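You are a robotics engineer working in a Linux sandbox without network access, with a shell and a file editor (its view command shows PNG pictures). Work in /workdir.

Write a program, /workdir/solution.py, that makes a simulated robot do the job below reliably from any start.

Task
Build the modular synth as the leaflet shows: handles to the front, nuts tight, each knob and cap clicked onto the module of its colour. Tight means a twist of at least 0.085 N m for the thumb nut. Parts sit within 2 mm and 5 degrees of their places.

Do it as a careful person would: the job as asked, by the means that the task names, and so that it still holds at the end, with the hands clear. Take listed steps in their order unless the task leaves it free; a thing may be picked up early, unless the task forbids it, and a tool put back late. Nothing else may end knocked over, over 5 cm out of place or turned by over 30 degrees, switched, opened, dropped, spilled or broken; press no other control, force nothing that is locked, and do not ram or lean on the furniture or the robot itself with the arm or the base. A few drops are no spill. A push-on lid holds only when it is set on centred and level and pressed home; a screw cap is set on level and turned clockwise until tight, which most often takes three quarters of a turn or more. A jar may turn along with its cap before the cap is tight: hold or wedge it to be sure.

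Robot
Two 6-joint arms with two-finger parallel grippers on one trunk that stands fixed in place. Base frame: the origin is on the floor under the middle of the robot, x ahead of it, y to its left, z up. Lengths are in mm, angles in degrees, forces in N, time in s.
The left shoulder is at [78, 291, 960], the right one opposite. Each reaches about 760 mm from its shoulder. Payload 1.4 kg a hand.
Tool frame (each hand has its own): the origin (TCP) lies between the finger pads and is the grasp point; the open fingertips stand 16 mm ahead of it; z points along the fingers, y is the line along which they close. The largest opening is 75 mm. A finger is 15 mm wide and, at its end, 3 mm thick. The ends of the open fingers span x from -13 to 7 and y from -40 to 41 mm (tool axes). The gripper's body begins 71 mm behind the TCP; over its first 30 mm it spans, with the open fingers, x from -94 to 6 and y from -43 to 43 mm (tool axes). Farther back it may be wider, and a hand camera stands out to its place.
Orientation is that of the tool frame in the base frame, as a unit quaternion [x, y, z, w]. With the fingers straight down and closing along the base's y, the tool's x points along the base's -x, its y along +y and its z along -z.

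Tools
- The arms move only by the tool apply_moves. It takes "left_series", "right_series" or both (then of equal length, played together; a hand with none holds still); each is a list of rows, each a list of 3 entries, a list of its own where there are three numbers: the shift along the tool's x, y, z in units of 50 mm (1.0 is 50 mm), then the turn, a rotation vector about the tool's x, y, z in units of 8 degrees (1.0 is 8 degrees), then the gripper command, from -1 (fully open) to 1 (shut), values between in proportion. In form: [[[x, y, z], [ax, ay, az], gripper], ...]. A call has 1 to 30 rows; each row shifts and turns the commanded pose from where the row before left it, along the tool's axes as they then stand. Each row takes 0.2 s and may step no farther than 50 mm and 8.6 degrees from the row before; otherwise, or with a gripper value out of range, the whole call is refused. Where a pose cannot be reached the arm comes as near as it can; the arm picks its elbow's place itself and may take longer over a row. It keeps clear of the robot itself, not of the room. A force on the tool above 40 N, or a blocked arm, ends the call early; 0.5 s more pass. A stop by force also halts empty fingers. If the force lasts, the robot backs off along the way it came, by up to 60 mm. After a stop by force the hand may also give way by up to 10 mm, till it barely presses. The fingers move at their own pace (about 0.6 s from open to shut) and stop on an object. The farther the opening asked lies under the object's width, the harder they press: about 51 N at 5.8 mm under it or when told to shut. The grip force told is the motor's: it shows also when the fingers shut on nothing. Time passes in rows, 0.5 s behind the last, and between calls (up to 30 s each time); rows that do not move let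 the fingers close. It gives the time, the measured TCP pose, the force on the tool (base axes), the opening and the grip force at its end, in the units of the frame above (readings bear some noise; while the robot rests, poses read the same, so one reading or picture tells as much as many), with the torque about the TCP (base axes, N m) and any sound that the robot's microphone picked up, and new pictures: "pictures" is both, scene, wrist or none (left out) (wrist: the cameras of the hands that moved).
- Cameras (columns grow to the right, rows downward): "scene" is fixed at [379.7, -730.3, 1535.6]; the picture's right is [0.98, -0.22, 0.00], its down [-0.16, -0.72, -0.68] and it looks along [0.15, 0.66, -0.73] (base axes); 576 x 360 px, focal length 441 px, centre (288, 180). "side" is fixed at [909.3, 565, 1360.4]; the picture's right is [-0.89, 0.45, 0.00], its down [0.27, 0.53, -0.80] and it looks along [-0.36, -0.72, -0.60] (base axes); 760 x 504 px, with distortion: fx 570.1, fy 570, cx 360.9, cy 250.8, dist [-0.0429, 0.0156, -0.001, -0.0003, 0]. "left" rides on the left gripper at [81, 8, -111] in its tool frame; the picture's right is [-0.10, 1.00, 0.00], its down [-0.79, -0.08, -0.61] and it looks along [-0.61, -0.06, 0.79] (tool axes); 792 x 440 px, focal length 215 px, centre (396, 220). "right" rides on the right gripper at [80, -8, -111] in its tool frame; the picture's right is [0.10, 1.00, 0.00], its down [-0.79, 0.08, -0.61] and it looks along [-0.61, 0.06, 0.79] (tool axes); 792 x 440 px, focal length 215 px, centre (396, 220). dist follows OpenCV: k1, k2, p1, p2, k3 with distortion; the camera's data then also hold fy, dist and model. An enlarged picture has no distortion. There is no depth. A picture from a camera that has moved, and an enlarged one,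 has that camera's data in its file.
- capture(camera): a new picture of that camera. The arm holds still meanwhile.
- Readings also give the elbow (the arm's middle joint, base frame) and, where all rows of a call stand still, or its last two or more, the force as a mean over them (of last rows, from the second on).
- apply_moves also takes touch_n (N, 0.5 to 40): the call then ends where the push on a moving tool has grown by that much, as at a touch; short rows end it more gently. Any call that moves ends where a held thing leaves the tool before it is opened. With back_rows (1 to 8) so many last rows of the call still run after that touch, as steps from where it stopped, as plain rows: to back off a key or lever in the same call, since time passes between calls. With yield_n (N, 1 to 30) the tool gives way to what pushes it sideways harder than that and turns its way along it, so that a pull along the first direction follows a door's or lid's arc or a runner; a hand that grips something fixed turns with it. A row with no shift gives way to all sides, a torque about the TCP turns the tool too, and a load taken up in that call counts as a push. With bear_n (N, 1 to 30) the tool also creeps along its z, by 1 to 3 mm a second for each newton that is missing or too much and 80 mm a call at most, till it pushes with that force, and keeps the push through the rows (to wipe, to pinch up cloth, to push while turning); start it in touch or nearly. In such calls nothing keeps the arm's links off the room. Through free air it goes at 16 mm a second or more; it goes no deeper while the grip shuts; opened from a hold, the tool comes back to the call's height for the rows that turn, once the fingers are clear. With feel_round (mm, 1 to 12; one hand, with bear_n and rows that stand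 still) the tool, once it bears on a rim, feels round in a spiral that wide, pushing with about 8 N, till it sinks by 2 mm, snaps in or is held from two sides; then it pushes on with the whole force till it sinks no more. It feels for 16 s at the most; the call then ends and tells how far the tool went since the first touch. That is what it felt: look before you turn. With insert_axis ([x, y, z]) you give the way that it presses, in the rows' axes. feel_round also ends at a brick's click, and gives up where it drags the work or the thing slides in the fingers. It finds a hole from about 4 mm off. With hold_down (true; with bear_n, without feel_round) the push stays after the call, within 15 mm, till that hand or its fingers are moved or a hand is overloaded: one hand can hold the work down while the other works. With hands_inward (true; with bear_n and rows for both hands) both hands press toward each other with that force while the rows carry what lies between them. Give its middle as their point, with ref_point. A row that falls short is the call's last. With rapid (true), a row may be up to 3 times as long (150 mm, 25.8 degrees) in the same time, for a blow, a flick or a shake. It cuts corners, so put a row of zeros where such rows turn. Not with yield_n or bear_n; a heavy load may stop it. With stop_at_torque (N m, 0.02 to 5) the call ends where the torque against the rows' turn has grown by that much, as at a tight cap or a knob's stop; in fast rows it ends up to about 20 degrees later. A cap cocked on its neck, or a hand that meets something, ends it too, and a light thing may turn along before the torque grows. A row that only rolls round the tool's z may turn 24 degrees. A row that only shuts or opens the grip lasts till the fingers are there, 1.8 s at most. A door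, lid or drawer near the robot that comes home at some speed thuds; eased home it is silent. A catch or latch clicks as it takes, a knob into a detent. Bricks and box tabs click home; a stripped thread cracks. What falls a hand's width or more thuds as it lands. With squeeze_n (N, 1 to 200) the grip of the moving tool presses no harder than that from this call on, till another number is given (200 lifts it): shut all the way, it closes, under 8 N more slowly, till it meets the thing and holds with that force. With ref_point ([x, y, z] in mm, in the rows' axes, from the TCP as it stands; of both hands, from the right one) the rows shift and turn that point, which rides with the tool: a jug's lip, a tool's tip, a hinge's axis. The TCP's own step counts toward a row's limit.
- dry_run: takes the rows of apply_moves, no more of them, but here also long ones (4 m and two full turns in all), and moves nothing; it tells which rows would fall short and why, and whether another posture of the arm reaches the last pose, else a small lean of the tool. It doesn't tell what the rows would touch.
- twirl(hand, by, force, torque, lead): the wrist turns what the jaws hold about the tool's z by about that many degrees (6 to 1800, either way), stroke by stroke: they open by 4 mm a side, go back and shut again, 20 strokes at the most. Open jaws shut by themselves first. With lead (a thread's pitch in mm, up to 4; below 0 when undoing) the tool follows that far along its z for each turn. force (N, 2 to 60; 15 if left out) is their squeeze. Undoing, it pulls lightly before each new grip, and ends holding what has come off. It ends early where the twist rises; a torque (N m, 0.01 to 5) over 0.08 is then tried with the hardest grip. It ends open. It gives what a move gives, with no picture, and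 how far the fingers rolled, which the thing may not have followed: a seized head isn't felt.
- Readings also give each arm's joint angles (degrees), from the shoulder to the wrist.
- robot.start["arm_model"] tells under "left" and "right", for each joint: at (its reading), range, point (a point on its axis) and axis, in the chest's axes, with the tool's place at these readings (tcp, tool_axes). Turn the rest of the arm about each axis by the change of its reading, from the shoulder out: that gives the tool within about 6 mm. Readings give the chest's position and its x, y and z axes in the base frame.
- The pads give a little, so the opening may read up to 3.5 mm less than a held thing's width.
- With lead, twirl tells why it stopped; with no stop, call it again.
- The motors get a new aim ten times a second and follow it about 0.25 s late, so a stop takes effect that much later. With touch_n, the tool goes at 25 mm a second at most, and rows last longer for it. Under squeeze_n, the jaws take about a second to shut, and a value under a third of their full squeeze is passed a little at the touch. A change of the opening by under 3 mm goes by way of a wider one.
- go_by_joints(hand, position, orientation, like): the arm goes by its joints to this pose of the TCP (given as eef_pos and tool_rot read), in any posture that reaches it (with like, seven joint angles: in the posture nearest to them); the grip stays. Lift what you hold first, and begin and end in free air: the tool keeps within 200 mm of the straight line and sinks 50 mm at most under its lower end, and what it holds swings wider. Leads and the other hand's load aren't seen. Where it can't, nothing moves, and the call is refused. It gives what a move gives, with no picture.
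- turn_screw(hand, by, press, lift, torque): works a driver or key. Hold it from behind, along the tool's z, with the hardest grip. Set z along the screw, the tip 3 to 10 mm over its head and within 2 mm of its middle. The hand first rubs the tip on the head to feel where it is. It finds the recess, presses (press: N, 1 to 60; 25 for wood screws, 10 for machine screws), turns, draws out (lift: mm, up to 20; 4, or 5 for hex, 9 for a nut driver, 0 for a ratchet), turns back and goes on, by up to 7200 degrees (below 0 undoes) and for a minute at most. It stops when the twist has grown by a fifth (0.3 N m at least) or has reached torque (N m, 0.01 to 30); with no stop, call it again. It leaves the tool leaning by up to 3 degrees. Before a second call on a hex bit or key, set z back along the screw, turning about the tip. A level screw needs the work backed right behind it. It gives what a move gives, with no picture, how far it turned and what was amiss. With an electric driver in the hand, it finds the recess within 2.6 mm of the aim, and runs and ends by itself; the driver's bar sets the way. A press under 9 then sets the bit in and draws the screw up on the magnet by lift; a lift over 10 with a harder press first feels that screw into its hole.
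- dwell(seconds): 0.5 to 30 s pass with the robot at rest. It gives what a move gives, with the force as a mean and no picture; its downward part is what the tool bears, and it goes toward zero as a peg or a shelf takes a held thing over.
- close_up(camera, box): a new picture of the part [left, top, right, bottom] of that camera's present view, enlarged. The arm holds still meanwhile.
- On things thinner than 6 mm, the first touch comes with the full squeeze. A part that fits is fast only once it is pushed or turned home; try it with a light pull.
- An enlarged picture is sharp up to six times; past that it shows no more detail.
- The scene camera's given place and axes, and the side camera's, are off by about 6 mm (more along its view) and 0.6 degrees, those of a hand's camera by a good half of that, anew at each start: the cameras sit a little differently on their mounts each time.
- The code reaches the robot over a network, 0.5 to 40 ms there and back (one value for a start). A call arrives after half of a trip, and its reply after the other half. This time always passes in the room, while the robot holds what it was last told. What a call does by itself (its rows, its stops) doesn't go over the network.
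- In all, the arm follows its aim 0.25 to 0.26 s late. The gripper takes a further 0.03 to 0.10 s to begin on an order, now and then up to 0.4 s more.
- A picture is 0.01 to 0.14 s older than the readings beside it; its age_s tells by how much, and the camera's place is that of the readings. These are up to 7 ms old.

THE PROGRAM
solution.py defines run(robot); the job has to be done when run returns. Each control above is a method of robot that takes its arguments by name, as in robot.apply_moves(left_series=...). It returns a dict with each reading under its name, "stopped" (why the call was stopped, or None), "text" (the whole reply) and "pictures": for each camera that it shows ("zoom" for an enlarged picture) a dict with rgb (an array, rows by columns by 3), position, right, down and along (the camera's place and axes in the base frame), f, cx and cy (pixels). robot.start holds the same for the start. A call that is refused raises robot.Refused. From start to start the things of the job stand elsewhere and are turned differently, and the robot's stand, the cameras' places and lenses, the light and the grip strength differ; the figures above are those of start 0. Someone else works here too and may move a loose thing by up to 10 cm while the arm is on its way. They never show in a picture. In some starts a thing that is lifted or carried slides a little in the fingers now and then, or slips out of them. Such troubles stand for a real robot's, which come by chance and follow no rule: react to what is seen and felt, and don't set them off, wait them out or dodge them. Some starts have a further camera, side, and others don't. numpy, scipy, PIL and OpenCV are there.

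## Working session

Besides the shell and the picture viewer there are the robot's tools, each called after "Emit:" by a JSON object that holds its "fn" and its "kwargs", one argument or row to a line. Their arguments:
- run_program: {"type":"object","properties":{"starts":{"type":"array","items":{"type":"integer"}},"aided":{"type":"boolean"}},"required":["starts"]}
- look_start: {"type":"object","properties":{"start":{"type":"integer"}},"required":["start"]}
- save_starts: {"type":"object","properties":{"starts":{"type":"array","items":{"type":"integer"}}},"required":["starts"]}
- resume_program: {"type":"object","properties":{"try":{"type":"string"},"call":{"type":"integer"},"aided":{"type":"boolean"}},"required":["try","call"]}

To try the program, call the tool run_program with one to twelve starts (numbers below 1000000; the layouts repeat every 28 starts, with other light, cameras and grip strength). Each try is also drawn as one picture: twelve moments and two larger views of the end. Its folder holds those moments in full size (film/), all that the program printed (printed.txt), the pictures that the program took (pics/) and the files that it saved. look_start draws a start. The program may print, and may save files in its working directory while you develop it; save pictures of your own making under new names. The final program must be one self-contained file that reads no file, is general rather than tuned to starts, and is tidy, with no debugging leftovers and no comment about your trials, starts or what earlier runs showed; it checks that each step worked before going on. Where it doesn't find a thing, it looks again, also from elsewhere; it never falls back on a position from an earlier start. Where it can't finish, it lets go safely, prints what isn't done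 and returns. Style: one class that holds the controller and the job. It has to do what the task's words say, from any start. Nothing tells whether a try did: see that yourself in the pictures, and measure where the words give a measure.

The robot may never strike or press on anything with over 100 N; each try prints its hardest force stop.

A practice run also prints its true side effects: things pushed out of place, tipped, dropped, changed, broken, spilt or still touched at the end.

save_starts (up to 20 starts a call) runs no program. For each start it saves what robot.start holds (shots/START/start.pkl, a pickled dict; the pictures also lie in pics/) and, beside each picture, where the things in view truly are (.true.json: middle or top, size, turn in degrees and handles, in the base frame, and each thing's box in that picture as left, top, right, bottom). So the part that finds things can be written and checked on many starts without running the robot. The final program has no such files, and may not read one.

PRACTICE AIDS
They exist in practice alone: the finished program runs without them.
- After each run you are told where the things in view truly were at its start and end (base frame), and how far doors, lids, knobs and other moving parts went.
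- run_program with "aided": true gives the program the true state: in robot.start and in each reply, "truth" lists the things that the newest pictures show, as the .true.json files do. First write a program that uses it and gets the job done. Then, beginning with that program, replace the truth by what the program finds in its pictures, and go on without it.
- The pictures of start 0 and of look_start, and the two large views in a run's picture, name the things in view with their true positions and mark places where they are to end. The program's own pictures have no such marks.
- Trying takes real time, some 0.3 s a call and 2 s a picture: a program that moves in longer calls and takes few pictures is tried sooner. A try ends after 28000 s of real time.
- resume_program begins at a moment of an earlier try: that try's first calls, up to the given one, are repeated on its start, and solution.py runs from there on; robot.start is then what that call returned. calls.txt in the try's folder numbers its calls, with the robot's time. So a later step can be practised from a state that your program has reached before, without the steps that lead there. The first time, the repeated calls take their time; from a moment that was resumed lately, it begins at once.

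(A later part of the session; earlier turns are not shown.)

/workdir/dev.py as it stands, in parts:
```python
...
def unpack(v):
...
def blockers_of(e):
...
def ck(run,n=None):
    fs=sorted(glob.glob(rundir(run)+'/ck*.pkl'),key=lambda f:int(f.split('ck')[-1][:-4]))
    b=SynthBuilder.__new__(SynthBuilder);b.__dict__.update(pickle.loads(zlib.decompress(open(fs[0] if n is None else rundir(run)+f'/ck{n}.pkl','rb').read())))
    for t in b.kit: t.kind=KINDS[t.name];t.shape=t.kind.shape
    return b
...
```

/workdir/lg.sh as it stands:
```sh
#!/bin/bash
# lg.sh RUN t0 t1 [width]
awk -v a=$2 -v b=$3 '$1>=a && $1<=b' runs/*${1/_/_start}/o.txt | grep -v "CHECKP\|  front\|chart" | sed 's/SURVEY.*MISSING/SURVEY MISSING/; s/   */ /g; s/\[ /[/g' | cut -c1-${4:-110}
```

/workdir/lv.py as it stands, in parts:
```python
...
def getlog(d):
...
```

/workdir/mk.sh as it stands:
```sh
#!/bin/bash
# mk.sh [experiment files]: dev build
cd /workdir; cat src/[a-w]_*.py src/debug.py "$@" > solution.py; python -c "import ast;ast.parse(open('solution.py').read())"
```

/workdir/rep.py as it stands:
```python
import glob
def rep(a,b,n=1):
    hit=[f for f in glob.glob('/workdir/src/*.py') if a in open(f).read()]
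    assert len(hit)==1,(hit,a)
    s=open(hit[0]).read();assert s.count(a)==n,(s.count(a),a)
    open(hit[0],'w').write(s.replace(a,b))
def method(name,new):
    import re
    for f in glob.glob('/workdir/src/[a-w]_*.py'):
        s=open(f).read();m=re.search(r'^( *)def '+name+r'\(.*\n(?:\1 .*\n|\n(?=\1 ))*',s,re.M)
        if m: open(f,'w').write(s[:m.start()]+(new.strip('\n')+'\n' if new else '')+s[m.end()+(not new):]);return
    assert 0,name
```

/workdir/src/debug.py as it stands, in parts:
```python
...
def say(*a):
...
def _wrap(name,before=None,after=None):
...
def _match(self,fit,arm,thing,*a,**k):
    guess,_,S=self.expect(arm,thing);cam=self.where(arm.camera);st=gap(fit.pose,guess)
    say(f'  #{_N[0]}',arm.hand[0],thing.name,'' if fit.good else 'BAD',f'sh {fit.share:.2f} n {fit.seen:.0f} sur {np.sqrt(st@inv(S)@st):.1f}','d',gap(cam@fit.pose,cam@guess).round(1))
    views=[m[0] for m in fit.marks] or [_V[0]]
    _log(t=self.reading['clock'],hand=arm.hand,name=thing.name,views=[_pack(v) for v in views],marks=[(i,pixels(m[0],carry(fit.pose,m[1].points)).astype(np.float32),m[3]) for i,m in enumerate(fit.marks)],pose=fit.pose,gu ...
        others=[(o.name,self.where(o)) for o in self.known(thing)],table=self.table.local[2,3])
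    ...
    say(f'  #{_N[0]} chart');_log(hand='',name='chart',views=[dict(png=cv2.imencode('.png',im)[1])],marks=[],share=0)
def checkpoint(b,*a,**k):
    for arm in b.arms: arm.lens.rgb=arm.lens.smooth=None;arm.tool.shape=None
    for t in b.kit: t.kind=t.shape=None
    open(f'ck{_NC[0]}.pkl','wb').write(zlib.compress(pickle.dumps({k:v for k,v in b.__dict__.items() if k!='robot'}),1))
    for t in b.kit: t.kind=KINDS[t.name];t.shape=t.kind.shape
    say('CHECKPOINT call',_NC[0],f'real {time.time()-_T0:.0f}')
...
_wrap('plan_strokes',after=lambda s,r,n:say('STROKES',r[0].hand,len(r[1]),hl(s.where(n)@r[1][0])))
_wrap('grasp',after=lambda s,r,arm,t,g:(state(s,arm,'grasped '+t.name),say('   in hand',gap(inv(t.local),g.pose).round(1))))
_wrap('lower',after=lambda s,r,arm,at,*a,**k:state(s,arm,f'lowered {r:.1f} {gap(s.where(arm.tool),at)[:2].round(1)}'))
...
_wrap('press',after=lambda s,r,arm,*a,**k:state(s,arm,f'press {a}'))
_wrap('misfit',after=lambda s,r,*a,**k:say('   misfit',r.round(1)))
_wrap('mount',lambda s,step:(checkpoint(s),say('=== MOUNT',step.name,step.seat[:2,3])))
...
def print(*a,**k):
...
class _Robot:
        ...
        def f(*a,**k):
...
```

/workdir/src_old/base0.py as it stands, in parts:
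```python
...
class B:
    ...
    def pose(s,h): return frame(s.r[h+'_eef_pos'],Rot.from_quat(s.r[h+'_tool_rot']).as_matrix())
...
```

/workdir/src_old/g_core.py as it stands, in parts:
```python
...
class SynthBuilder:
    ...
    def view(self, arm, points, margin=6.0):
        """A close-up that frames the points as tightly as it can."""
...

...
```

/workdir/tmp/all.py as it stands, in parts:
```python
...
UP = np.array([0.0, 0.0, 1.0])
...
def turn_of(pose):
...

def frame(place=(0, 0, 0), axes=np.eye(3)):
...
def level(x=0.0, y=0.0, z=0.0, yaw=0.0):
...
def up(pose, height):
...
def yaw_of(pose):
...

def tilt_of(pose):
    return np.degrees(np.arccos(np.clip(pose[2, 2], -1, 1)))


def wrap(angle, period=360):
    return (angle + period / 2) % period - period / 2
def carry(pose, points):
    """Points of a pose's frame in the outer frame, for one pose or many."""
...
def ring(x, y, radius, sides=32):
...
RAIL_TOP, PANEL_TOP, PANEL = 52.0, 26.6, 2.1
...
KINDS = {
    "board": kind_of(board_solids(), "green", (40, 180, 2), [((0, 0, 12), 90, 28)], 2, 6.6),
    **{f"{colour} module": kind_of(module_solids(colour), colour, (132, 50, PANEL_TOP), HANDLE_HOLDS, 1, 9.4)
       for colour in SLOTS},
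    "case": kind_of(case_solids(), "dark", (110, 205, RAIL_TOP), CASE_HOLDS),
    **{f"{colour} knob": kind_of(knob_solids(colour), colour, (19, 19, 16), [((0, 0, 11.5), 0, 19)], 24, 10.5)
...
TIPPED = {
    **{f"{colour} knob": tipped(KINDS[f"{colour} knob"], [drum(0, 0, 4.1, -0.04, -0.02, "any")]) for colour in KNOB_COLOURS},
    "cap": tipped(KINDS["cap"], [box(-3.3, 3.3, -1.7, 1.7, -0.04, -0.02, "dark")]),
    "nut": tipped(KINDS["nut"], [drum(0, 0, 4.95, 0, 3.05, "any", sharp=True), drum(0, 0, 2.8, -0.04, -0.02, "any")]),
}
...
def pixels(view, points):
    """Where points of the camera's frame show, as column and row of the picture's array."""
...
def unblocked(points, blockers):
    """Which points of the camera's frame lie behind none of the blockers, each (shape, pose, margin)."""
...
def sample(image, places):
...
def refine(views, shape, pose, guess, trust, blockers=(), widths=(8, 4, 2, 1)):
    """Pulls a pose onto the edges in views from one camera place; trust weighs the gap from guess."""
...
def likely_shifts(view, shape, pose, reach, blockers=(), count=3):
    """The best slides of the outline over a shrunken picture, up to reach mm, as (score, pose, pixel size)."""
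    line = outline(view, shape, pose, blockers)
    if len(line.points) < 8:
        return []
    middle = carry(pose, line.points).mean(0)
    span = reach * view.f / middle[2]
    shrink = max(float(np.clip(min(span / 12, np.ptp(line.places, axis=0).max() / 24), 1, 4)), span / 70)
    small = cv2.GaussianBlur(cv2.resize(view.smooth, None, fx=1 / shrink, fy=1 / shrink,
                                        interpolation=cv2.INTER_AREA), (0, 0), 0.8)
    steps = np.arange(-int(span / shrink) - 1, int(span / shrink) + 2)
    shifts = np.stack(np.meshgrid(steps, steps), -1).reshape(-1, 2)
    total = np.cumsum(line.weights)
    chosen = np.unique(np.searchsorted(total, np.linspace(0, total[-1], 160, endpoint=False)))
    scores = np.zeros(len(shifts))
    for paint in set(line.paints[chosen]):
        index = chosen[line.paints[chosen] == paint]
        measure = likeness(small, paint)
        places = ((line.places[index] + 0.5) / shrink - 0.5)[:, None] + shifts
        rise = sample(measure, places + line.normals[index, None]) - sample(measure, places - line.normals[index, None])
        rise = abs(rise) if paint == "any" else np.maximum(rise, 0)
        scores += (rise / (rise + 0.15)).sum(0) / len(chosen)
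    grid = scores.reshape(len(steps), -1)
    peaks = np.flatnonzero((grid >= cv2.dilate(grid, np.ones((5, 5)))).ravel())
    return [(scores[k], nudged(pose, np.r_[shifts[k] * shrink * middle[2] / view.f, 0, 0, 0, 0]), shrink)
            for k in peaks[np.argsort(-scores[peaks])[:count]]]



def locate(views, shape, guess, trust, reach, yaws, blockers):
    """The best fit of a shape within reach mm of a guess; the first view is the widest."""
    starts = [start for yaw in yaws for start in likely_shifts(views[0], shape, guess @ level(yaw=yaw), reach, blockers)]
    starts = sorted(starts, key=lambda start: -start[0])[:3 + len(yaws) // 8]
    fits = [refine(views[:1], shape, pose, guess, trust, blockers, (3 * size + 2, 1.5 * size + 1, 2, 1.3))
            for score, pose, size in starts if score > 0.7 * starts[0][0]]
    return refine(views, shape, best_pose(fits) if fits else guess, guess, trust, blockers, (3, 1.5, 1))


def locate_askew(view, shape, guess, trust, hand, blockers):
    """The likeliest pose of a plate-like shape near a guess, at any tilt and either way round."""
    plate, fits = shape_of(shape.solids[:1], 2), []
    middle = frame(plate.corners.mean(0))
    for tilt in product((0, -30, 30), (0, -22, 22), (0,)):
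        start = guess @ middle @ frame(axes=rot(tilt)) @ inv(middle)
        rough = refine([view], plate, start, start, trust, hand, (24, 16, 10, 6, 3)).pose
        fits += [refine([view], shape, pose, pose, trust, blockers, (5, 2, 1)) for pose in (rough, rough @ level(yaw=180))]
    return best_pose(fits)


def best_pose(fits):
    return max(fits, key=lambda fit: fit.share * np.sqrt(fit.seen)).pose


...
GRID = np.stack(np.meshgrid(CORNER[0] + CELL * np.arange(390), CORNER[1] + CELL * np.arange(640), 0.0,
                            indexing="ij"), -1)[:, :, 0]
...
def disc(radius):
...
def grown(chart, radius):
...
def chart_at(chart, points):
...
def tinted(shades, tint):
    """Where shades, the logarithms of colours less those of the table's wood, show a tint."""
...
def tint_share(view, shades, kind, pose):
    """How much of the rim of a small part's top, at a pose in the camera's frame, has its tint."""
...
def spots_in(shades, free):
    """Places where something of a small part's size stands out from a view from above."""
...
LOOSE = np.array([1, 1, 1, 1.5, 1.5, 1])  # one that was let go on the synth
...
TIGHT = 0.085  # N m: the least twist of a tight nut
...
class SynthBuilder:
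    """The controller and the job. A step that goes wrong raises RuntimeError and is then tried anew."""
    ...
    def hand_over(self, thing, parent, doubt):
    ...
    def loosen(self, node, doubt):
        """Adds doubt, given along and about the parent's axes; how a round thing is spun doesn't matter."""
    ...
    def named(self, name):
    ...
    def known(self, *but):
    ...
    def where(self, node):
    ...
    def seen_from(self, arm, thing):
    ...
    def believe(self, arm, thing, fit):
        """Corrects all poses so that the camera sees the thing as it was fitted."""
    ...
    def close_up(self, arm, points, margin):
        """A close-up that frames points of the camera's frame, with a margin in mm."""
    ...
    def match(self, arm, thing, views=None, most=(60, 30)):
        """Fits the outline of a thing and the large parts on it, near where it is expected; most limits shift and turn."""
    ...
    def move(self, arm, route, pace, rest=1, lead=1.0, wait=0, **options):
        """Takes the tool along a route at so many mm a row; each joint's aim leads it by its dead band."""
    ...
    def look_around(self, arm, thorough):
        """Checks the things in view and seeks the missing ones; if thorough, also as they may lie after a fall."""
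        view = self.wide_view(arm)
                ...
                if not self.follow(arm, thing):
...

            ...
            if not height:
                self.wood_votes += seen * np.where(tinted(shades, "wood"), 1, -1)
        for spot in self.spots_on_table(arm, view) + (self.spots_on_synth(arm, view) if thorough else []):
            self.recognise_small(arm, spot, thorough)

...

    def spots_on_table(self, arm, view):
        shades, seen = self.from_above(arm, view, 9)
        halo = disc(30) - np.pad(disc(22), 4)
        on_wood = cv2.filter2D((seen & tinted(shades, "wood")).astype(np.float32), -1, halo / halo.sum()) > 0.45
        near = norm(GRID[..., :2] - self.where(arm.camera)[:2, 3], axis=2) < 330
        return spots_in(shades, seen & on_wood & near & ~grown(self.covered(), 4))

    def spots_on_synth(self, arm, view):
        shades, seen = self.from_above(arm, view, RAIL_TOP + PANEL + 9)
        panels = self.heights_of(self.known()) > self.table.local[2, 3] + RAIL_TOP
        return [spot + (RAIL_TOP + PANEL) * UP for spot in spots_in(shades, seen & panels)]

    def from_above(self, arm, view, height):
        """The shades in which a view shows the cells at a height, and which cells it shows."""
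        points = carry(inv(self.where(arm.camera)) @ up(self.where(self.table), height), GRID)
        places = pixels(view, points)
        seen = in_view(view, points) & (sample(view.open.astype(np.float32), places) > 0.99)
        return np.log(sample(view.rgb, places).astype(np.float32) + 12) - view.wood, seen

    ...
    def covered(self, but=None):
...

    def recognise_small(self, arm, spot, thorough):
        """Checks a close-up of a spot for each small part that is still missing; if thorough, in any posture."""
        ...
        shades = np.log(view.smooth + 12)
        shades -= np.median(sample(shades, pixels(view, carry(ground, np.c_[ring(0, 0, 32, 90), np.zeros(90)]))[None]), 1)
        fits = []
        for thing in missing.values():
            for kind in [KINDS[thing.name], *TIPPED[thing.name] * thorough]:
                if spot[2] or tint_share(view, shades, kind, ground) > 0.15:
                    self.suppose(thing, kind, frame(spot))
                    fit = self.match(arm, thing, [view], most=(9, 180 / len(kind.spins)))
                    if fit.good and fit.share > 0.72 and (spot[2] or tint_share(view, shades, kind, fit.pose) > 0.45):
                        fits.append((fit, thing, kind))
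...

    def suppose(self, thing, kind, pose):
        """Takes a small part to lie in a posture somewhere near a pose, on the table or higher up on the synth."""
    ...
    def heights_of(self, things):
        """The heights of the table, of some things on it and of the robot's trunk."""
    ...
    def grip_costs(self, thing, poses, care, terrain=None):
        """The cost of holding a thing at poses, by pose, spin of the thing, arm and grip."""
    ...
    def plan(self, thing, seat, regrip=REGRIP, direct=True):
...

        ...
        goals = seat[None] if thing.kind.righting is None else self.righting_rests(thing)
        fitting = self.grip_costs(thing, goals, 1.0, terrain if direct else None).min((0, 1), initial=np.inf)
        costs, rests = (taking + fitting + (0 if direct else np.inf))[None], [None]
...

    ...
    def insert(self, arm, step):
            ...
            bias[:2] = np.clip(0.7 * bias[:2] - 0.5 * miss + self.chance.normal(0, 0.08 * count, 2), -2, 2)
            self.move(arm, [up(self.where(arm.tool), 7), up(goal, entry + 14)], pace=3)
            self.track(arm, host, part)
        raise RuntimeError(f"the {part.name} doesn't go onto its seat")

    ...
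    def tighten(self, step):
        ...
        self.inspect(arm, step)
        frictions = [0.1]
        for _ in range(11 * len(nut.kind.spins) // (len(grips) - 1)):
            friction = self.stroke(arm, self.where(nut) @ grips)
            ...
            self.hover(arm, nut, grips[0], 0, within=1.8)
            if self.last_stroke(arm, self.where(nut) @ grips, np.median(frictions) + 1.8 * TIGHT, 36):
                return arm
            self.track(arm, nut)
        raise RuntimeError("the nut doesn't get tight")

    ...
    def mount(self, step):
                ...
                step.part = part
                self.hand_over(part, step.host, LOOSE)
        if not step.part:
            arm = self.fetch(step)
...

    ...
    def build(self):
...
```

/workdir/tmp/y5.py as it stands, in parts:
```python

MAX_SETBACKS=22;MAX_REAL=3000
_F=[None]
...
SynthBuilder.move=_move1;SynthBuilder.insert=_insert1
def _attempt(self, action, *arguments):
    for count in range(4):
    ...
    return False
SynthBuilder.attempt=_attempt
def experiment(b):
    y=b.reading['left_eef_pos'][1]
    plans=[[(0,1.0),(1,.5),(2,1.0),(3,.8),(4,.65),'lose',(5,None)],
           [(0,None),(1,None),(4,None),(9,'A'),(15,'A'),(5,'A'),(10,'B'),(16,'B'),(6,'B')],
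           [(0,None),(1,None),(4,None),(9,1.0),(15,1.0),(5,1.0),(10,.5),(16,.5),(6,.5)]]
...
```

```bash
cd /workdir; ./lg.sh 027_12 864 966 130 | grep -v "misfit\|nut BAD\|module sh" | head -60; ./lg.sh 027_12 150 175 130 | head -20
```

```text
864 === MOUNT nut [61.25 76.3 ]
864 === CASE
864 PLAN CASE 29.6 [499.1 -134.2 740.2 -0.2 0.1 4.4] -> [499.1 -134.2 740.2 -0.2 0.1 4.4] None
864 PLAN nut [517. 91.] 4.6 right [514. 89. 759.] h30 l32 rest None
864 PLAN nut [424. 80.] 2.1 right [422. 78. 760.] h45 l24 rest None
864 PLAN nut [470. -292.] 2.1 right [468. -293. 760.] h30 l24 rest None
864 PLAN nut [392. 48.] 2.1 right [390. 47. 760.] h45 l24 rest None
876 #388 r nut sh 0.98 n 181 sur 1.7 d [1.4 -3.4 1.3 0.2 0.2 0.1]
878 #389 r nut sh 0.98 n 190 sur 2.1 d [-2. 0.1 0.4 0.2 0.1 -0. ]
879 #390 r nut sh 0.98 n 191 sur 2.0 d [-0.3 -0. 1.6 0.2 0.2 -0. ]
880 #391 r nut sh 0.98 n 187 sur 0.7 d [-0.6 -0.4 0.5 0.1 0.1 -0. ]
881 #392 r nut sh 0.98 n 185 sur 0.5 d [-0.3 -0.4 0.4 0.1 0.2 -0. ]
883 #393 r nut sh 0.99 n 201 sur 4.3 d [0.5 -2.9 -1.4 0.1 0.4 0.1]
884 #394 r nut sh 0.99 n 203 sur 2.3 d [-1.3 -0.5 -0.6 -0.3 0.4 0.1]
886 #395 r nut sh 0.99 n 205 sur 1.5 d [-0.4 -1.1 -0.1 -0.2 0.4 0.1]
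887 #396 r nut sh 0.99 n 205 sur 0.9 d [0.1 -0.6 0.3 -0.3 0.4 0.1]
888 #397 r nut sh 0.99 n 205 sur 0.7 d [0. -0.2 0.3 -0.2 0.4 0.1]
890 #398 r nut sh 0.99 n 205 sur 1.1 d [-0.4 -0.6 -0.3 -0.3 0.3 0.1]
890 !!! SETBACK call 981 Setback: the hand doesn't get to the nut. ['_attempt', 'mount', 'fetch', 'pick', 'grasp', 'straddle', 'ho
905 #399 wide left
905 #400 l yellow module BAD sh 0.60 n 222 sur 11.4 d [19. -16.7 -12.1 -2.9 2.8 -1.5]
905 #401 l yellow module BAD sh 0.61 n 231 sur 10.4 d [17. -14.4 -10.7 -2.3 3.8 -2.5]
905 #402 l yellow module BAD sh 0.65 n 254 sur 7.5 d [16. -13.4 -10.1 -2. 4.3 -2.8]
905 #403 l case BAD sh 0.27 n 438 sur 12.6 d [-18.9 23.1 -12. 0.3 -3.1 -3.2]
905 #404 l case BAD sh 0.59 n 1138 sur 11.1 d [-36.4 30.1 -6.7 1.5 -0.7 -7.4]
905 #405 l case BAD sh 0.28 n 372 sur 4.5 d [11.6 18.9 -14.2 0.1 0.6 -8.6]
905 #406 l yellow module BAD sh 0.25 n 146 sur 1.9 d [4.7 8.9 9.4 -1.5 -0.9 3.6]
905 #407 l yellow module BAD sh 0.25 n 145 sur 2.6 d [-4.6 12.9 7.9 -0.3 -2.3 3.7]
905 #408 l yellow module BAD sh 0.27 n 151 sur 2.6 d [-36.5 33.8 19.9 -1.8 -1.4 4.3]
905 #409 l yellow module BAD sh 0.29 n 145 sur 2.4 d [-24.3 21.5 11.2 -1.8 0.8 2.9]
905 #410 l yellow module BAD sh 0.29 n 163 sur 3.2 d [3.4 17.3 20.2 -1.6 -2.4 4.9]
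905 #411 l yellow module BAD sh 0.31 n 158 sur 2.0 d [8.5 10.5 14.6 -1.5 -0.5 3.6]
905 #412 l yellow module BAD sh 0.43 n 246 sur 0.6 d [1.3 -1.7 -1. -0.8 -0.6 0.4]
905 #413 l yellow module BAD sh 0.57 n 360 sur 0.1 d [0.2 -0.3 -0.2 -0.1 -0.1 -0.1]
905 #414 l yellow module BAD sh 0.57 n 359 sur 0.1 d [-0.1 0.1 0.1 -0.3 0.1 -0.1]
905 #415 l yellow module BAD sh 0.56 n 358 sur 0.1 d [-0.1 0.1 0.1 -0.3 0.1 -0. ]
905 #416 l yellow module BAD sh 0.40 n 231 sur 0.6 d [-1.7 2.1 1.1 0.6 0.2 -0.3]
905 #417 l yellow module BAD sh 0.56 n 358 sur 0.3 d [-0.2 0.3 0.2 -0.6 0.2 -0.2]
905 #418 l case sh 0.65 n 1269 sur 0.7 d [2.4 -1.8 -2.4 -0.2 0.4 0.9]
926 #419 wide left
926 #420 l case BAD sh 0.57 n 3446 sur 1.4 d [0.3 -1.7 -0.6 -0.4 -0. -0. ]
926 #421 l case BAD sh 0.57 n 3451 sur 1.2 d [0.1 -1.7 -0.6 -0.4 0. -0.1]
926 #422 l case BAD sh 0.49 n 2927 sur 3.8 d [0.9 1.9 -2.3 2.1 -0.3 0.7]
926 #424 l yellow module BAD sh 0.25 n 169 sur 2.8 d [-6.9 9.4 3.6 -0.8 0.8 6.3]
926 #425 l yellow module BAD sh 0.27 n 159 sur 3.8 d [-5.4 5.6 6.1 -0.9 0.8 1.4]
926 #426 l yellow module BAD sh 0.34 n 249 sur 1.4 d [-1. 2.5 2. -0.4 0.3 1.4]
926 #427 l yellow module BAD sh 0.33 n 223 sur 1.9 d [0.6 2.7 3.1 -0.4 0.2 1.5]
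926 #428 l yellow module BAD sh 0.29 n 175 sur 2.7 d [3.1 -5.2 -2.5 -1.3 0.6 1. ]
926 #429 l yellow module BAD sh 0.35 n 240 sur 2.1 d [7.7 -0.9 3.7 -0.2 -0.1 1.6]
926 #430 l yellow module BAD sh 0.63 n 366 sur 1.3 d [3.5 -2.4 -0.1 -1.1 -0.3 -0.3]
926 #431 l yellow module BAD sh 0.61 n 350 sur 1.6 d [3.2 1.9 2.9 1.2 -0.4 0.9]
926 #432 l yellow module BAD sh 0.63 n 361 sur 0.3 d [-0.4 0.7 0.3 0.4 -0.1 0.3]
926 #433 l yellow module BAD sh 0.62 n 358 sur 0.7 d [2.2 -1. 0.3 -0.2 0.1 -0.3]
926 #434 l yellow module BAD sh 0.51 n 301 sur 0.2 d [0. 0. 0.1 -0.5 -0.2 0.1]
926 #435 l yellow module BAD sh 0.60 n 343 sur 0.9 d [1.5 -2.6 -1.1 -1.5 -0.5 -0.2]
926 #436 l case BAD sh 0.49 n 2935 sur 8.5 d [1.6 1.4 -2.8 2.2 -0.3 1.2]
926 #437 l case BAD sh 0.57 n 3452 sur 1.1 d [22.5 -4.5 -1.1 -0.3 0.1 0.4]
926 #438 l case BAD sh 0.26 n 1491 sur 7.8 d [-14.3 -1.8 -5.6 1.5 -0.7 0.9]
926 #439 l case BAD sh 0.49 n 2903 sur 8.3 d [0.9 2.1 -2.4 2.2 -0.3 1.3]
966 #440 wide right
150 lowered -1.0 [0.4 0. ] l [424. 80. 762.] h-30 l17 F [-1.1, -0.1, 6.8] Tz -0.02 w 12.9 elb 100.0
154 #86 l nut sh 0.96 n 179 sur 0.4 d [0.7 -0.5 0.3 0. 0.2 0. ]
154 PLAN nut [475. -205.] 5.5 right [473. -206. 763.] h15 l16 rest [472. -292. 743.1 0. 0. 0. ]
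166 #87 r nut BAD sh 0.17 n 27 sur 6.4 d [12. 2.9 3.6 0. 0. -0.4]
166 #88 r nut BAD sh 0.14 n 23 sur 5.3 d [14.9 -2.4 3.2 0.1 -0. -0.2]
166 #89 r nut BAD sh 0.23 n 30 sur 3.5 d [20.1 11.8 2.6 -0. -0.1 -0.1]
166 !!! SETBACK call 164 Setback: the nut is not seen where it was expected. ['_attempt', 'place_case', 'stow', 'shift', 'pick', '
174 #90 wide right
174 #91 r case sh 0.96 n 1209 sur 0.6 d [1.9 1.6 0.8 0.2 -0.2 -0. ]
174 #92 r white module sh 0.94 n 737 sur 1.1 d [-1. 0.3 0.7 -0.1 -0.2 0. ]
174 #93 r blue module sh 0.93 n 618 sur 0.5 d [-0.2 0.3 0.4 -0. -0.1 0.1]
174 #94 r yellow module sh 0.92 n 703 sur 0.8 d [-0.2 0.4 -0.1 -0. -0.1 -0.1]
174 #95 r red module sh 0.97 n 748 sur 0.5 d [-0.3 -0.2 -0. 0.1 0. 0. ]
174 #96 r nut sh 0.96 n 73 sur 0.2 d [-4.2 -0.6 -0.4 0. 0.1 0. ]
174 #97 r nut BAD sh 0.46 n 60 sur 0.4 d [-3.3 -1.4 0.2 -0.3 0.1 -0. ]
174 #98 r nut BAD sh 0.50 n 35 sur 0.5 d [-3.4 -2. -0.5 0. 0.1 -22.5]
174 SURVEY MISSING [] z 743.0
174 === CASE
174 PLAN CASE 18.9 [578.8 -139. 742.9 -0. 0.1 2.3] -> [438. -100. 742.9 -0. 0.1 2.3] ('right', '[-32. -109. 53.] h-0 l12')
```

```bash
cd /workdir; cat > tmp/e2.py <<'EOF'
from rep import *
rep('''    return refine(views, shape, best_pose(fits) if fits else guess, guess, trust, blockers, (3, 1.5, 1))
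''','''    fits = [refine(views, shape, best_fit(fits).pose, guess, trust, blockers, (3, 1.5, 1))] if fits else []
    if not fits or fits[0].share < 0.88:
        fits.append(refine(views, shape, guess, guess, trust, blockers, (8, 5, 3, 1.5, 1)))
    return best_fit(fits)
''')
rep('''    return best_pose(fits)
''','''    return best_fit(fits).pose
''')
rep('''def best_pose(fits):
    return max(fits, key=lambda fit: fit.share * np.sqrt(fit.seen)).pose''','''def best_fit(fits):
    return max(fits, key=lambda fit: fit.share * np.sqrt(fit.seen))''')
rep('''[:count]]]



''','''[:count]]]


''')
rep('''                self.hand_over(part, step.host, LOOSE)
        if not''','''                self.hand_over(part, step.host, 3 * LOOSE)
        if not''')
rep('''            self.recognise_small(arm, spot, thorough)''','''            self.recognise_small(arm, spot, view.wood, thorough)''')
rep('''    def recognise_small(self, arm, spot, thorough):''','''    def recognise_small(self, arm, spot, wood, thorough):''')
rep('''        shades -= np.median(sample(shades, pixels(view, carry(ground, np.c_[ring(0, 0, 32, 90), np.zeros(90)]))[None]), 1)
''','''        around = sample(shades, pixels(view, carry(ground, np.c_[ring(0, 0, 32, 90), np.zeros(90)]))[None])
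        shades -= wood if spot[2] else np.median(around, 1)
''')
rep('''                if spot[2] or tint_share(view, shades, kind, ground) > 0.15:''','''                if tint_share(view, shades, kind, ground) > 0.15:''')
rep('''fit.share > 0.72 and (spot[2] or tint_share(view, shades, kind, fit.pose) > 0.45):''','''fit.share > (0.86 if spot[2] else 0.72) and tint_share(view, shades, kind, fit.pose) > 0.45:''')
method('spots_on_table','''
    def spots_on_table(self, arm, view):
        shades, seen = self.from_above(arm, view, 9)
        halo = disc(30) - np.pad(disc(22), 4)
        on_wood = cv2.filter2D((seen & tinted(shades, "wood")).astype(np.float32), -1, halo / halo.sum()) > 0.45
        return spots_in(shades, seen & on_wood & self.around_camera(arm, 330) & ~grown(self.covered(), 4))
''')
method('spots_on_synth','''
    def spots_on_synth(self, arm, view):
        """The seat of the step at hand, and what else stands out on the panels."""
        shades, seen = self.from_above(arm, view, RAIL_TOP + PANEL + 9)
        panels = seen & self.around_camera(arm, 200) & (self.heights_of(self.known()) > self.table.local[2, 3] + RAIL_TOP)
        seats = [(self.where(step.host) @ step.seat)[:3, 3] * [1, 1, 0] for step in self.steps if not step.done][:1]
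        return [spot + (RAIL_TOP + PANEL + 2) * UP for spot in seats + spots_in(shades, panels) if chart_at(panels, spot)]

    def around_camera(self, arm, radius):
        return norm(GRID[..., :2] - self.where(arm.camera)[:2, 3], axis=2) < radius
''')
rep('''            self.move(arm, [up(self.where(arm.tool), 7), up(goal, entry + 14)], pace=3)
''','''            self.move(arm, [up(self.where(arm.tool), 7), up(goal, entry + 14)], pace=3)
            self.loosen(arm.joints, np.full(6, 0.1 * count))
''')
rep('''        frictions = [0.1]
''','''        frictions, squeeze = [0.1], 36
''')
rep('''1.8 * TIGHT, 36):
                return arm
''','''1.8 * TIGHT, squeeze):
                return arm
            squeeze += 4
''')
rep('''        fitting = self.grip_costs(thing, goals, 1.0, terrain if direct else None).min((0, 1), initial=np.inf)''',
'''        care = 1.0 if thing.kind.small else 1.4
        fitting = self.grip_costs(thing, goals, care, terrain if direct else None).min((0, 1), initial=np.inf)''')
rep('''def tilt_of(pose):
    return np.degrees(np.arccos(np.clip(pose[2, 2], -1, 1)))


''','')
# debug: keep kinds
rep('''    for t in b.kit: t.kind=t.shape=None
''','''    for t in b.kit: t.ki=[id(k) for k in _kinds(t)].index(id(t.kind));t.kind=t.shape=None
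''')
rep('''for t in b.kit: t.kind=KINDS[t.name];t.shape=t.kind.shape''','''for t in b.kit: t.kind=_kinds(t)[getattr(t,'ki',0)];t.shape=t.kind.shape''',2)
rep('''def checkpoint(b,*a,**k):''','''def _kinds(t): return [KINDS[t.name],*TIPPED.get(t.name,[])]
def _nm(t): return t.name+('' if not t.kind or t.kind.righting is None else '~'+str([id(k) for k in _kinds(t)].index(id(t.kind))))
def checkpoint(b,*a,**k):''')
rep("""arm.hand[0],thing.name,'' if fit.good""","""arm.hand[0],_nm(thing),'' if fit.good""")
rep("""'grasped '+t.name)""","""'grasped '+_nm(t).replace(' knob~','~'))""")
rep("""_wrap('misfit',after=lambda s,r,*a,**k:say('   misfit',r.round(1)))""","""_wrap('misfit',after=lambda s,r,*a,**k:r[0]<20 and say('   misfit',r.round(1)))""")
EOF
python tmp/e2.py && sed -i 's/^    for t in b.kit: t.kind=KINDS\[t.name\];/    for t in b.kit: t.kind=[KINDS[t.name],*TIPPED.get(t.name,[])][getattr(t,"ki",0)];/' dev.py; ./lg.sh 027_11 367 397 | grep "nut" | awk '$6>0.6 || $7>0.6' | head -20; python lv.py 027_11 3 0.66 174 198 224 426
```

```text
374 #227 r nut BAD sh 0.29 n 43 sur 0.5 d [3.2 7.8 -0.1 0.1 -0.4 0. ]
374 #228 r nut BAD sh 0.27 n 59 sur 0.3 d [8.2 4.6 -0.5 0.2 0. -0. ]
374 #229 r nut BAD sh 0.54 n 78 sur 1.2 d [3.4 4. -0.2 0.2 -1. 8.8]
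374 #230 r nut BAD sh 0.31 n 28 sur 0.1 d [-2.9 -3.3 0. 0.1 -0. 0. ]
374 #231 r nut BAD sh 0.20 n 27 sur 0.2 d [-1.5 3.4 -0. -0.1 0.1 -0. ]
374 #232 r nut BAD sh 0.49 n 47 sur 1.2 d [-0.1 -5.2 -0.1 0.2 -0.1 61.1]
374 #233 r nut BAD sh 0.42 n 32 sur 0.8 d [-5.7 3.4 -0.8 0.6 -0. -0. ]
374 #234 r nut BAD sh 0.50 n 49 sur 0.2 d [-4.2 5.5 -0.1 -0.2 0.1 0. ]
374 #235 r nut BAD sh 0.38 n 40 sur 1.0 d [-3.1 5.7 -0.4 0.4 0.3 -41.4]
374 #236 r nut BAD sh 0.25 n 34 sur 0.2 d [2.4 4.5 -0.2 0.1 0.1 0. ]
374 #237 r nut BAD sh 0.19 n 39 sur 0.1 d [3.2 2.1 0.3 -0. 0.1 0. ]
374 #238 r nut BAD sh 0.34 n 55 sur 0.8 d [-10.7 13.2 -0.5 0. 0. 39.8]
374 #239 r nut BAD sh 0.23 n 31 sur 0.2 d [2.5 7.9 -0.2 -0.1 -0.1 -0. ]
374 #240 r nut BAD sh 0.27 n 58 sur 0.2 d [1.6 3.2 -0.1 -0.2 0. -0. ]
374 #241 r nut BAD sh 0.10 n 12 sur 0.1 d [-4.6 8.4 0. 0. -0. -0. ]
374 #242 r nut BAD sh 0.08 n 14 sur 0.1 d [-4.3 5.8 -0. 0.1 -0. 0. ]
374 #243 r nut BAD sh 0.14 n 19 sur 1.4 d [-4. 6.1 0. 0.1 0. -69.7]
374 #244 r nut BAD sh 0.50 n 48 sur 0.5 d [0.3 -0.2 0.4 -0.3 -0.3 -0. ]
374 #245 r nut BAD sh 0.43 n 63 sur 0.6 d [1.4 -0.2 1. -0.2 -0.3 0. ]
374 #246 r nut BAD sh 0.64 n 70 sur 2.2 d [2.7 3.5 -0.9 -0.7 -0.3 95. ]
```

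View /workdir/tmp/a.png

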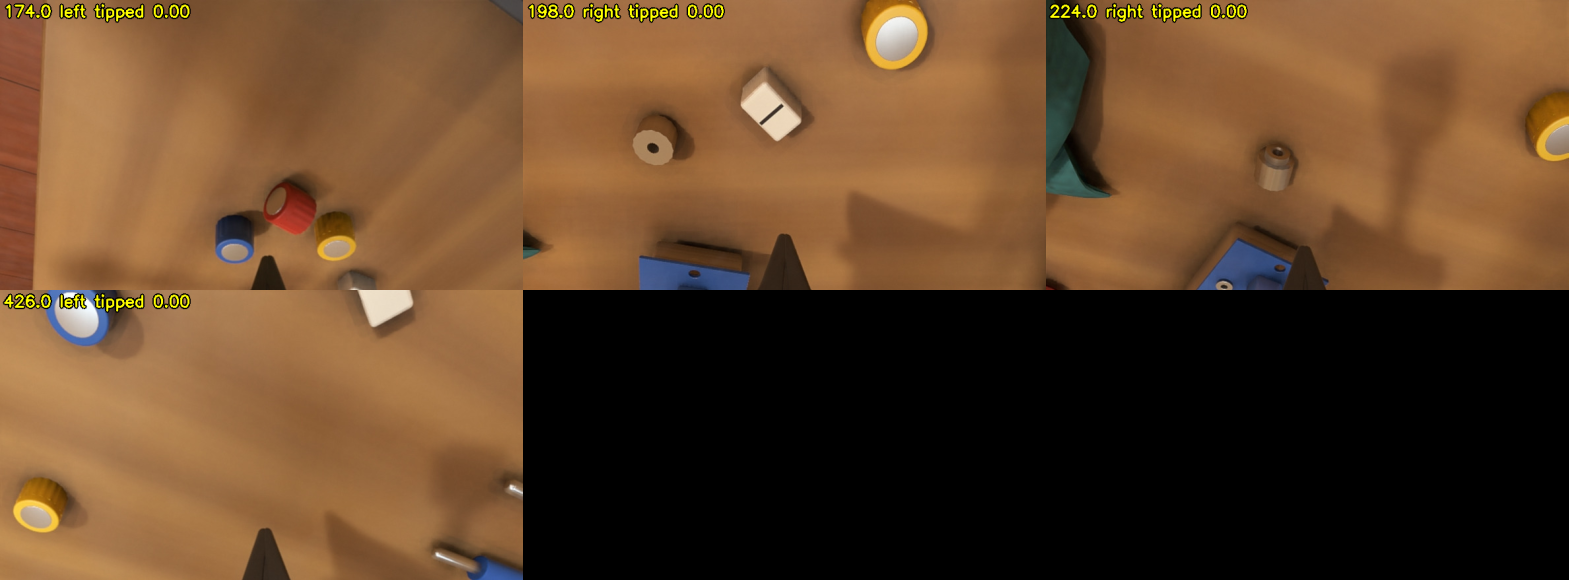

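```bash
cd /workdir; cat > tmp/r3.py <<'EOF'
exec(open('dev.py').read())
L=getlog('027_11')
b=ck('027_11')
print([(b.where(t)[:2,3].round()) for t in b.named('nut')])
for i in range(225,385):
    e=L[i]
    if e['name']=='wide': print(i,'wide',e['cam'][:3,3].round())
    if e['name']=='nut':
        P=e['cam']@e['guess']
        if norm(P[:2,3]-[420,-235])<40 or e['share']>.7: print(i,P[:3,3].round(),round(e['share'],2))
EOF
python tmp/r3.py
```

```text
[array([478., 197.]), array([270., 195.]), array([400., 180.]), array([ 403., -227.])]
225 wide [ 279. -227. 1055.]
244 [ 420. -236.  741.] 0.5
245 [ 420. -236.  741.] 0.43
246 [ 420. -236.  741.] 0.64
271 [326. 110. 795.] 0.86
272 [326. 110. 795.] 0.86
273 [326. 110. 795.] 0.71
322 wide [ 239. -133.  992.]
333 [ 420. -234.  741.] 0.41
334 [ 420. -234.  741.] 0.3
335 [ 420. -234.  741.] 0.71
348 [268. 182. 741.] 0.97
359 [ 472. -254.  741.] 0.74
372 [490. 100. 795.] 0.71
374 [490. 100. 795.] 0.76
376 [328. 108. 795.] 0.73
379 wide [ 238. -133.  991.]
383 wide [ 238. -134.  992.]
```

```bash
cd /workdir; cat > tmp/crop.py <<'EOF'
exec(open('dev.py').read())
# crop.py RUN idx.. : enlarged crops round the fits, raw above, marked below
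L=getlog(sys.argv[1]);top=[];bot=[]
for i in map(int,sys.argv[2:]):
    e=L[i];v=unpack(e['views'][0]);P=e['marks'][0][1];c=(P.min(0)+P.max(0))/2;h=np.ptp(P,axis=0).max()*.8;k=160/h
    M=np.array([[k,0,160-k*c[0]],[0,k,160-k*c[1]]]);im=cv2.warpAffine(v.rgb,M,(320,320),flags=cv2.INTER_CUBIC);top.append(im.copy())
    cv2.putText(top[-1],f'{i} {e["name"]} {e["share"]:.2f}',(2,14),0,.5,(255,255,0))
    for p,hit in zip(P,e['marks'][0][2]): cv2.circle(im,tuple(int(round(a*16)) for a in M@[*p,1]),18,(0,255,0) if hit else (255,0,255),-1,cv2.LINE_AA,4)
    bot.append(im)
cv2.imwrite('tmp/a.png',np.vstack([np.hstack(top),np.hstack(bot)])[...,::-1])
EOF
python tmp/crop.py 027_11 246 335 271 272 359
```

```text
(no output)
```

View /workdir/tmp/a.png

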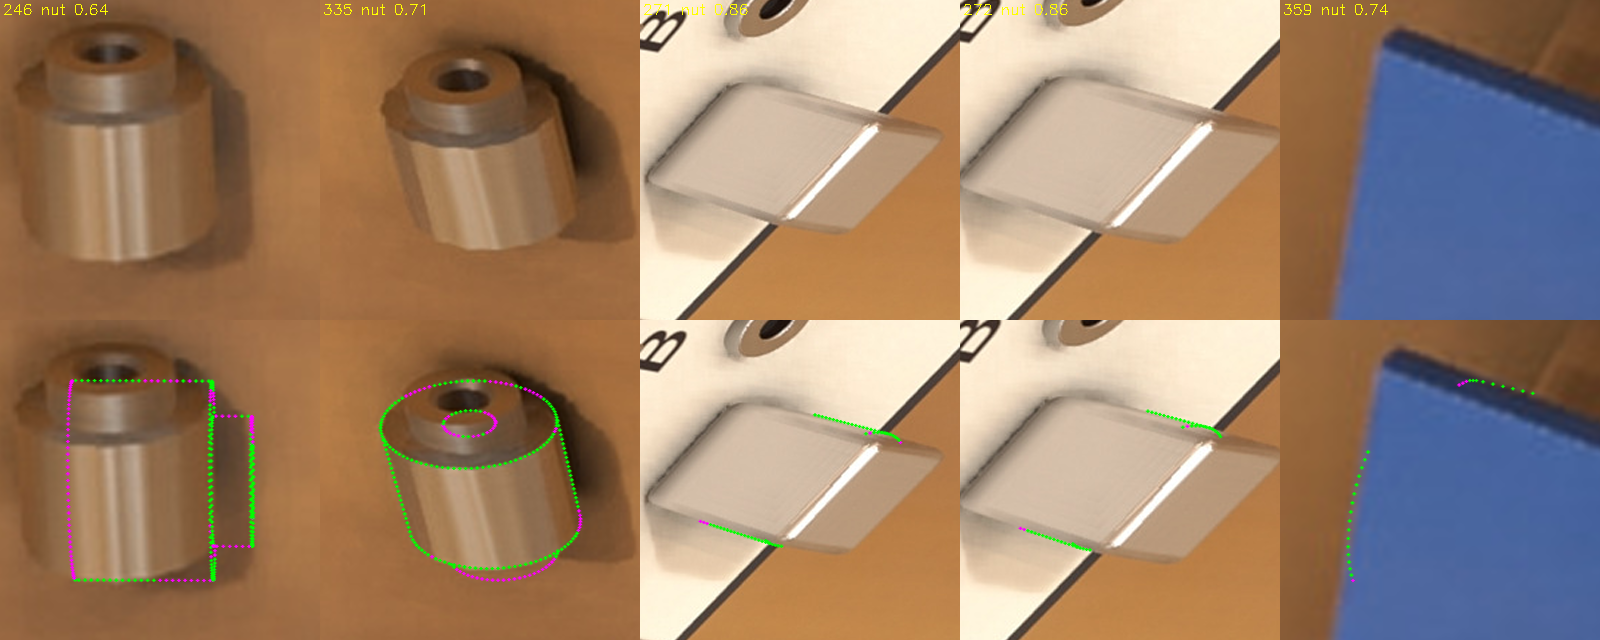

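```bash
cd /workdir; cat > tmp/e3.py <<'EOF'
from rep import *
method('recognise_small','''
    def recognise_small(self, arm, spot, wood, thorough):
        """Checks a close-up of a spot for each small part that is still missing; if thorough, in any posture."""
        missing = {thing.name: thing for thing in self.kit if thing.kind.small and self.missing(thing)}
        ground = self.seen_from(arm, self.table) @ frame(spot)
        others = [(thing.shape, self.seen_from(arm, thing), 1) for thing in self.known()]
        if not missing or not unblocked(carry(ground, [(13 if spot[2] else 9) * UP]), others).all():
            return
        view = self.close_up(arm, carry(ground, [9 * UP]), 25)
        shades = np.log(view.smooth + 12)
        around = sample(shades, pixels(view, carry(ground, np.c_[ring(0, 0, 32, 90), np.zeros(90)]))[None])
        shades -= wood if spot[2] else np.median(around, 1)
        fits = []
        for thing in missing.values():
            kinds = [kind for kind in [KINDS[thing.name], *TIPPED[thing.name] * thorough]
                     if tint_share(view, shades, kind, ground) > 0.15]
            for kind, yaw in [(kind, yaw) for kind in kinds for yaw in range(0, 360 // len(kind.spins), 90)]:
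                self.suppose(thing, kind, level(*spot, yaw))
                fit = self.match(arm, thing, [view], most=(9, 0 if kind.round else 45))
                fit.thing, fit.kind = thing, kind
                if (fit.good and fit.share > (0.84 if spot[2] else 0.72) and tint_share(view, shades, kind, fit.pose) > 0.45
                        and unblocked(carry(fit.pose, top_rim(kind)), others).mean() > 0.6):
                    fits.append(fit)
            thing.parent = None
        best = max(fits, key=lambda fit: fit.share, default=None)
        if best and all(fit.share < best.share - 0.03 or same_posture(fit, best) for fit in fits):
            pose = inv(self.seen_from(arm, self.table)) @ best.pose
            self.suppose(best.thing, best.kind, level(*pose[:2, 3], spot[2], yaw_of(pose)))
            self.believe(arm, best.thing, best)
''')
method('tint_share','''
def top_rim(kind):
    length, breadth, height = kind.face
    return np.c_[ring(0, 0, 0.42) * [length, breadth], np.full(32, height)]


def tint_share(view, shades, kind, pose):
    """How much of the rim of a small part's top, at a pose in the camera's frame, has its tint."""
    return tinted(sample(shades, pixels(view, carry(pose, top_rim(kind)))[None]), kind.tint).mean()


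def same_posture(fit, other):
    return fit.kind is other.kind and norm(turn_of(inv(fit.pose) @ other.pose @ fit.kind.spins), axis=1).min() < 25
''')
EOF
python tmp/e3.py; cat > tmp/r4.py <<'EOF'
exec(open('dev.py').read())
L=getlog('027_11')
for i in (246,335):
    e=L[i];v=unpack(e['views'][0]);K=TIPPED['nut'][1]
    for yaw in range(0,360,90):
        t=time.process_time();f=locate([v],K.shape,e['guess']@level(yaw=yaw),inv(e['S']),9,13.3*np.arange(-3,4),blockers_of(e)[:3])
        print(i,yaw,round(f.share,2),round(yaw_of(e['cam']@f.pose)),round(time.process_time()-t,2))
EOF
python tmp/r4.py
```

```text
246 0 0.49 3 0.18
246 90 0.66 95 0.2
246 180 0.89 -174 0.17
246 270 0.64 -84 0.19
335 0 0.71 6 0.19
335 90 0.39 82 0.2
335 180 0.88 -174 0.18
335 270 0.45 -77 0.2
```

```bash
cd /workdir; python - <<'EOF'
from rep import *
rep("self.seen_from(arm, thing), 1) for thing in self.known()]","self.seen_from(arm, thing), 3 * thing.kind.small) for thing in self.known()]")
s=open('tmp/y5.py').read()
s=s.replace("SynthBuilder.attempt=_attempt\n","").replace("MAX_SETBACKS=22;MAX_REAL=3000","MAX_SETBACKS=14;MAX_REAL=2700")
s=s.replace("""    plans=[""","""    if abs(y-199.2)>.3: return b.build()
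    SynthBuilder.attempt=_attempt
    plans=[""").replace("(9,'A'),(15,'A'),(5,'A'),(10,'B'),(16,'B'),(6,'B')]","(9,'A'),(5,'A'),(15,'B'),(10,'B'),(16,'B')]")
s=s.replace("def _attempt(","""_spare0=SynthBuilder.spare
def _spare1(s,name):
    r=_spare0(s,name);return [p for p in r if p.kind.righting is not None] or r
SynthBuilder.spare=_spare1
def _attempt(""")
open('tmp/y6.py','w').write(s)
EOF
./mk.sh tmp/y6.py; python -c "exec(open('dev.py').read())"
```

```text
(no output)
```

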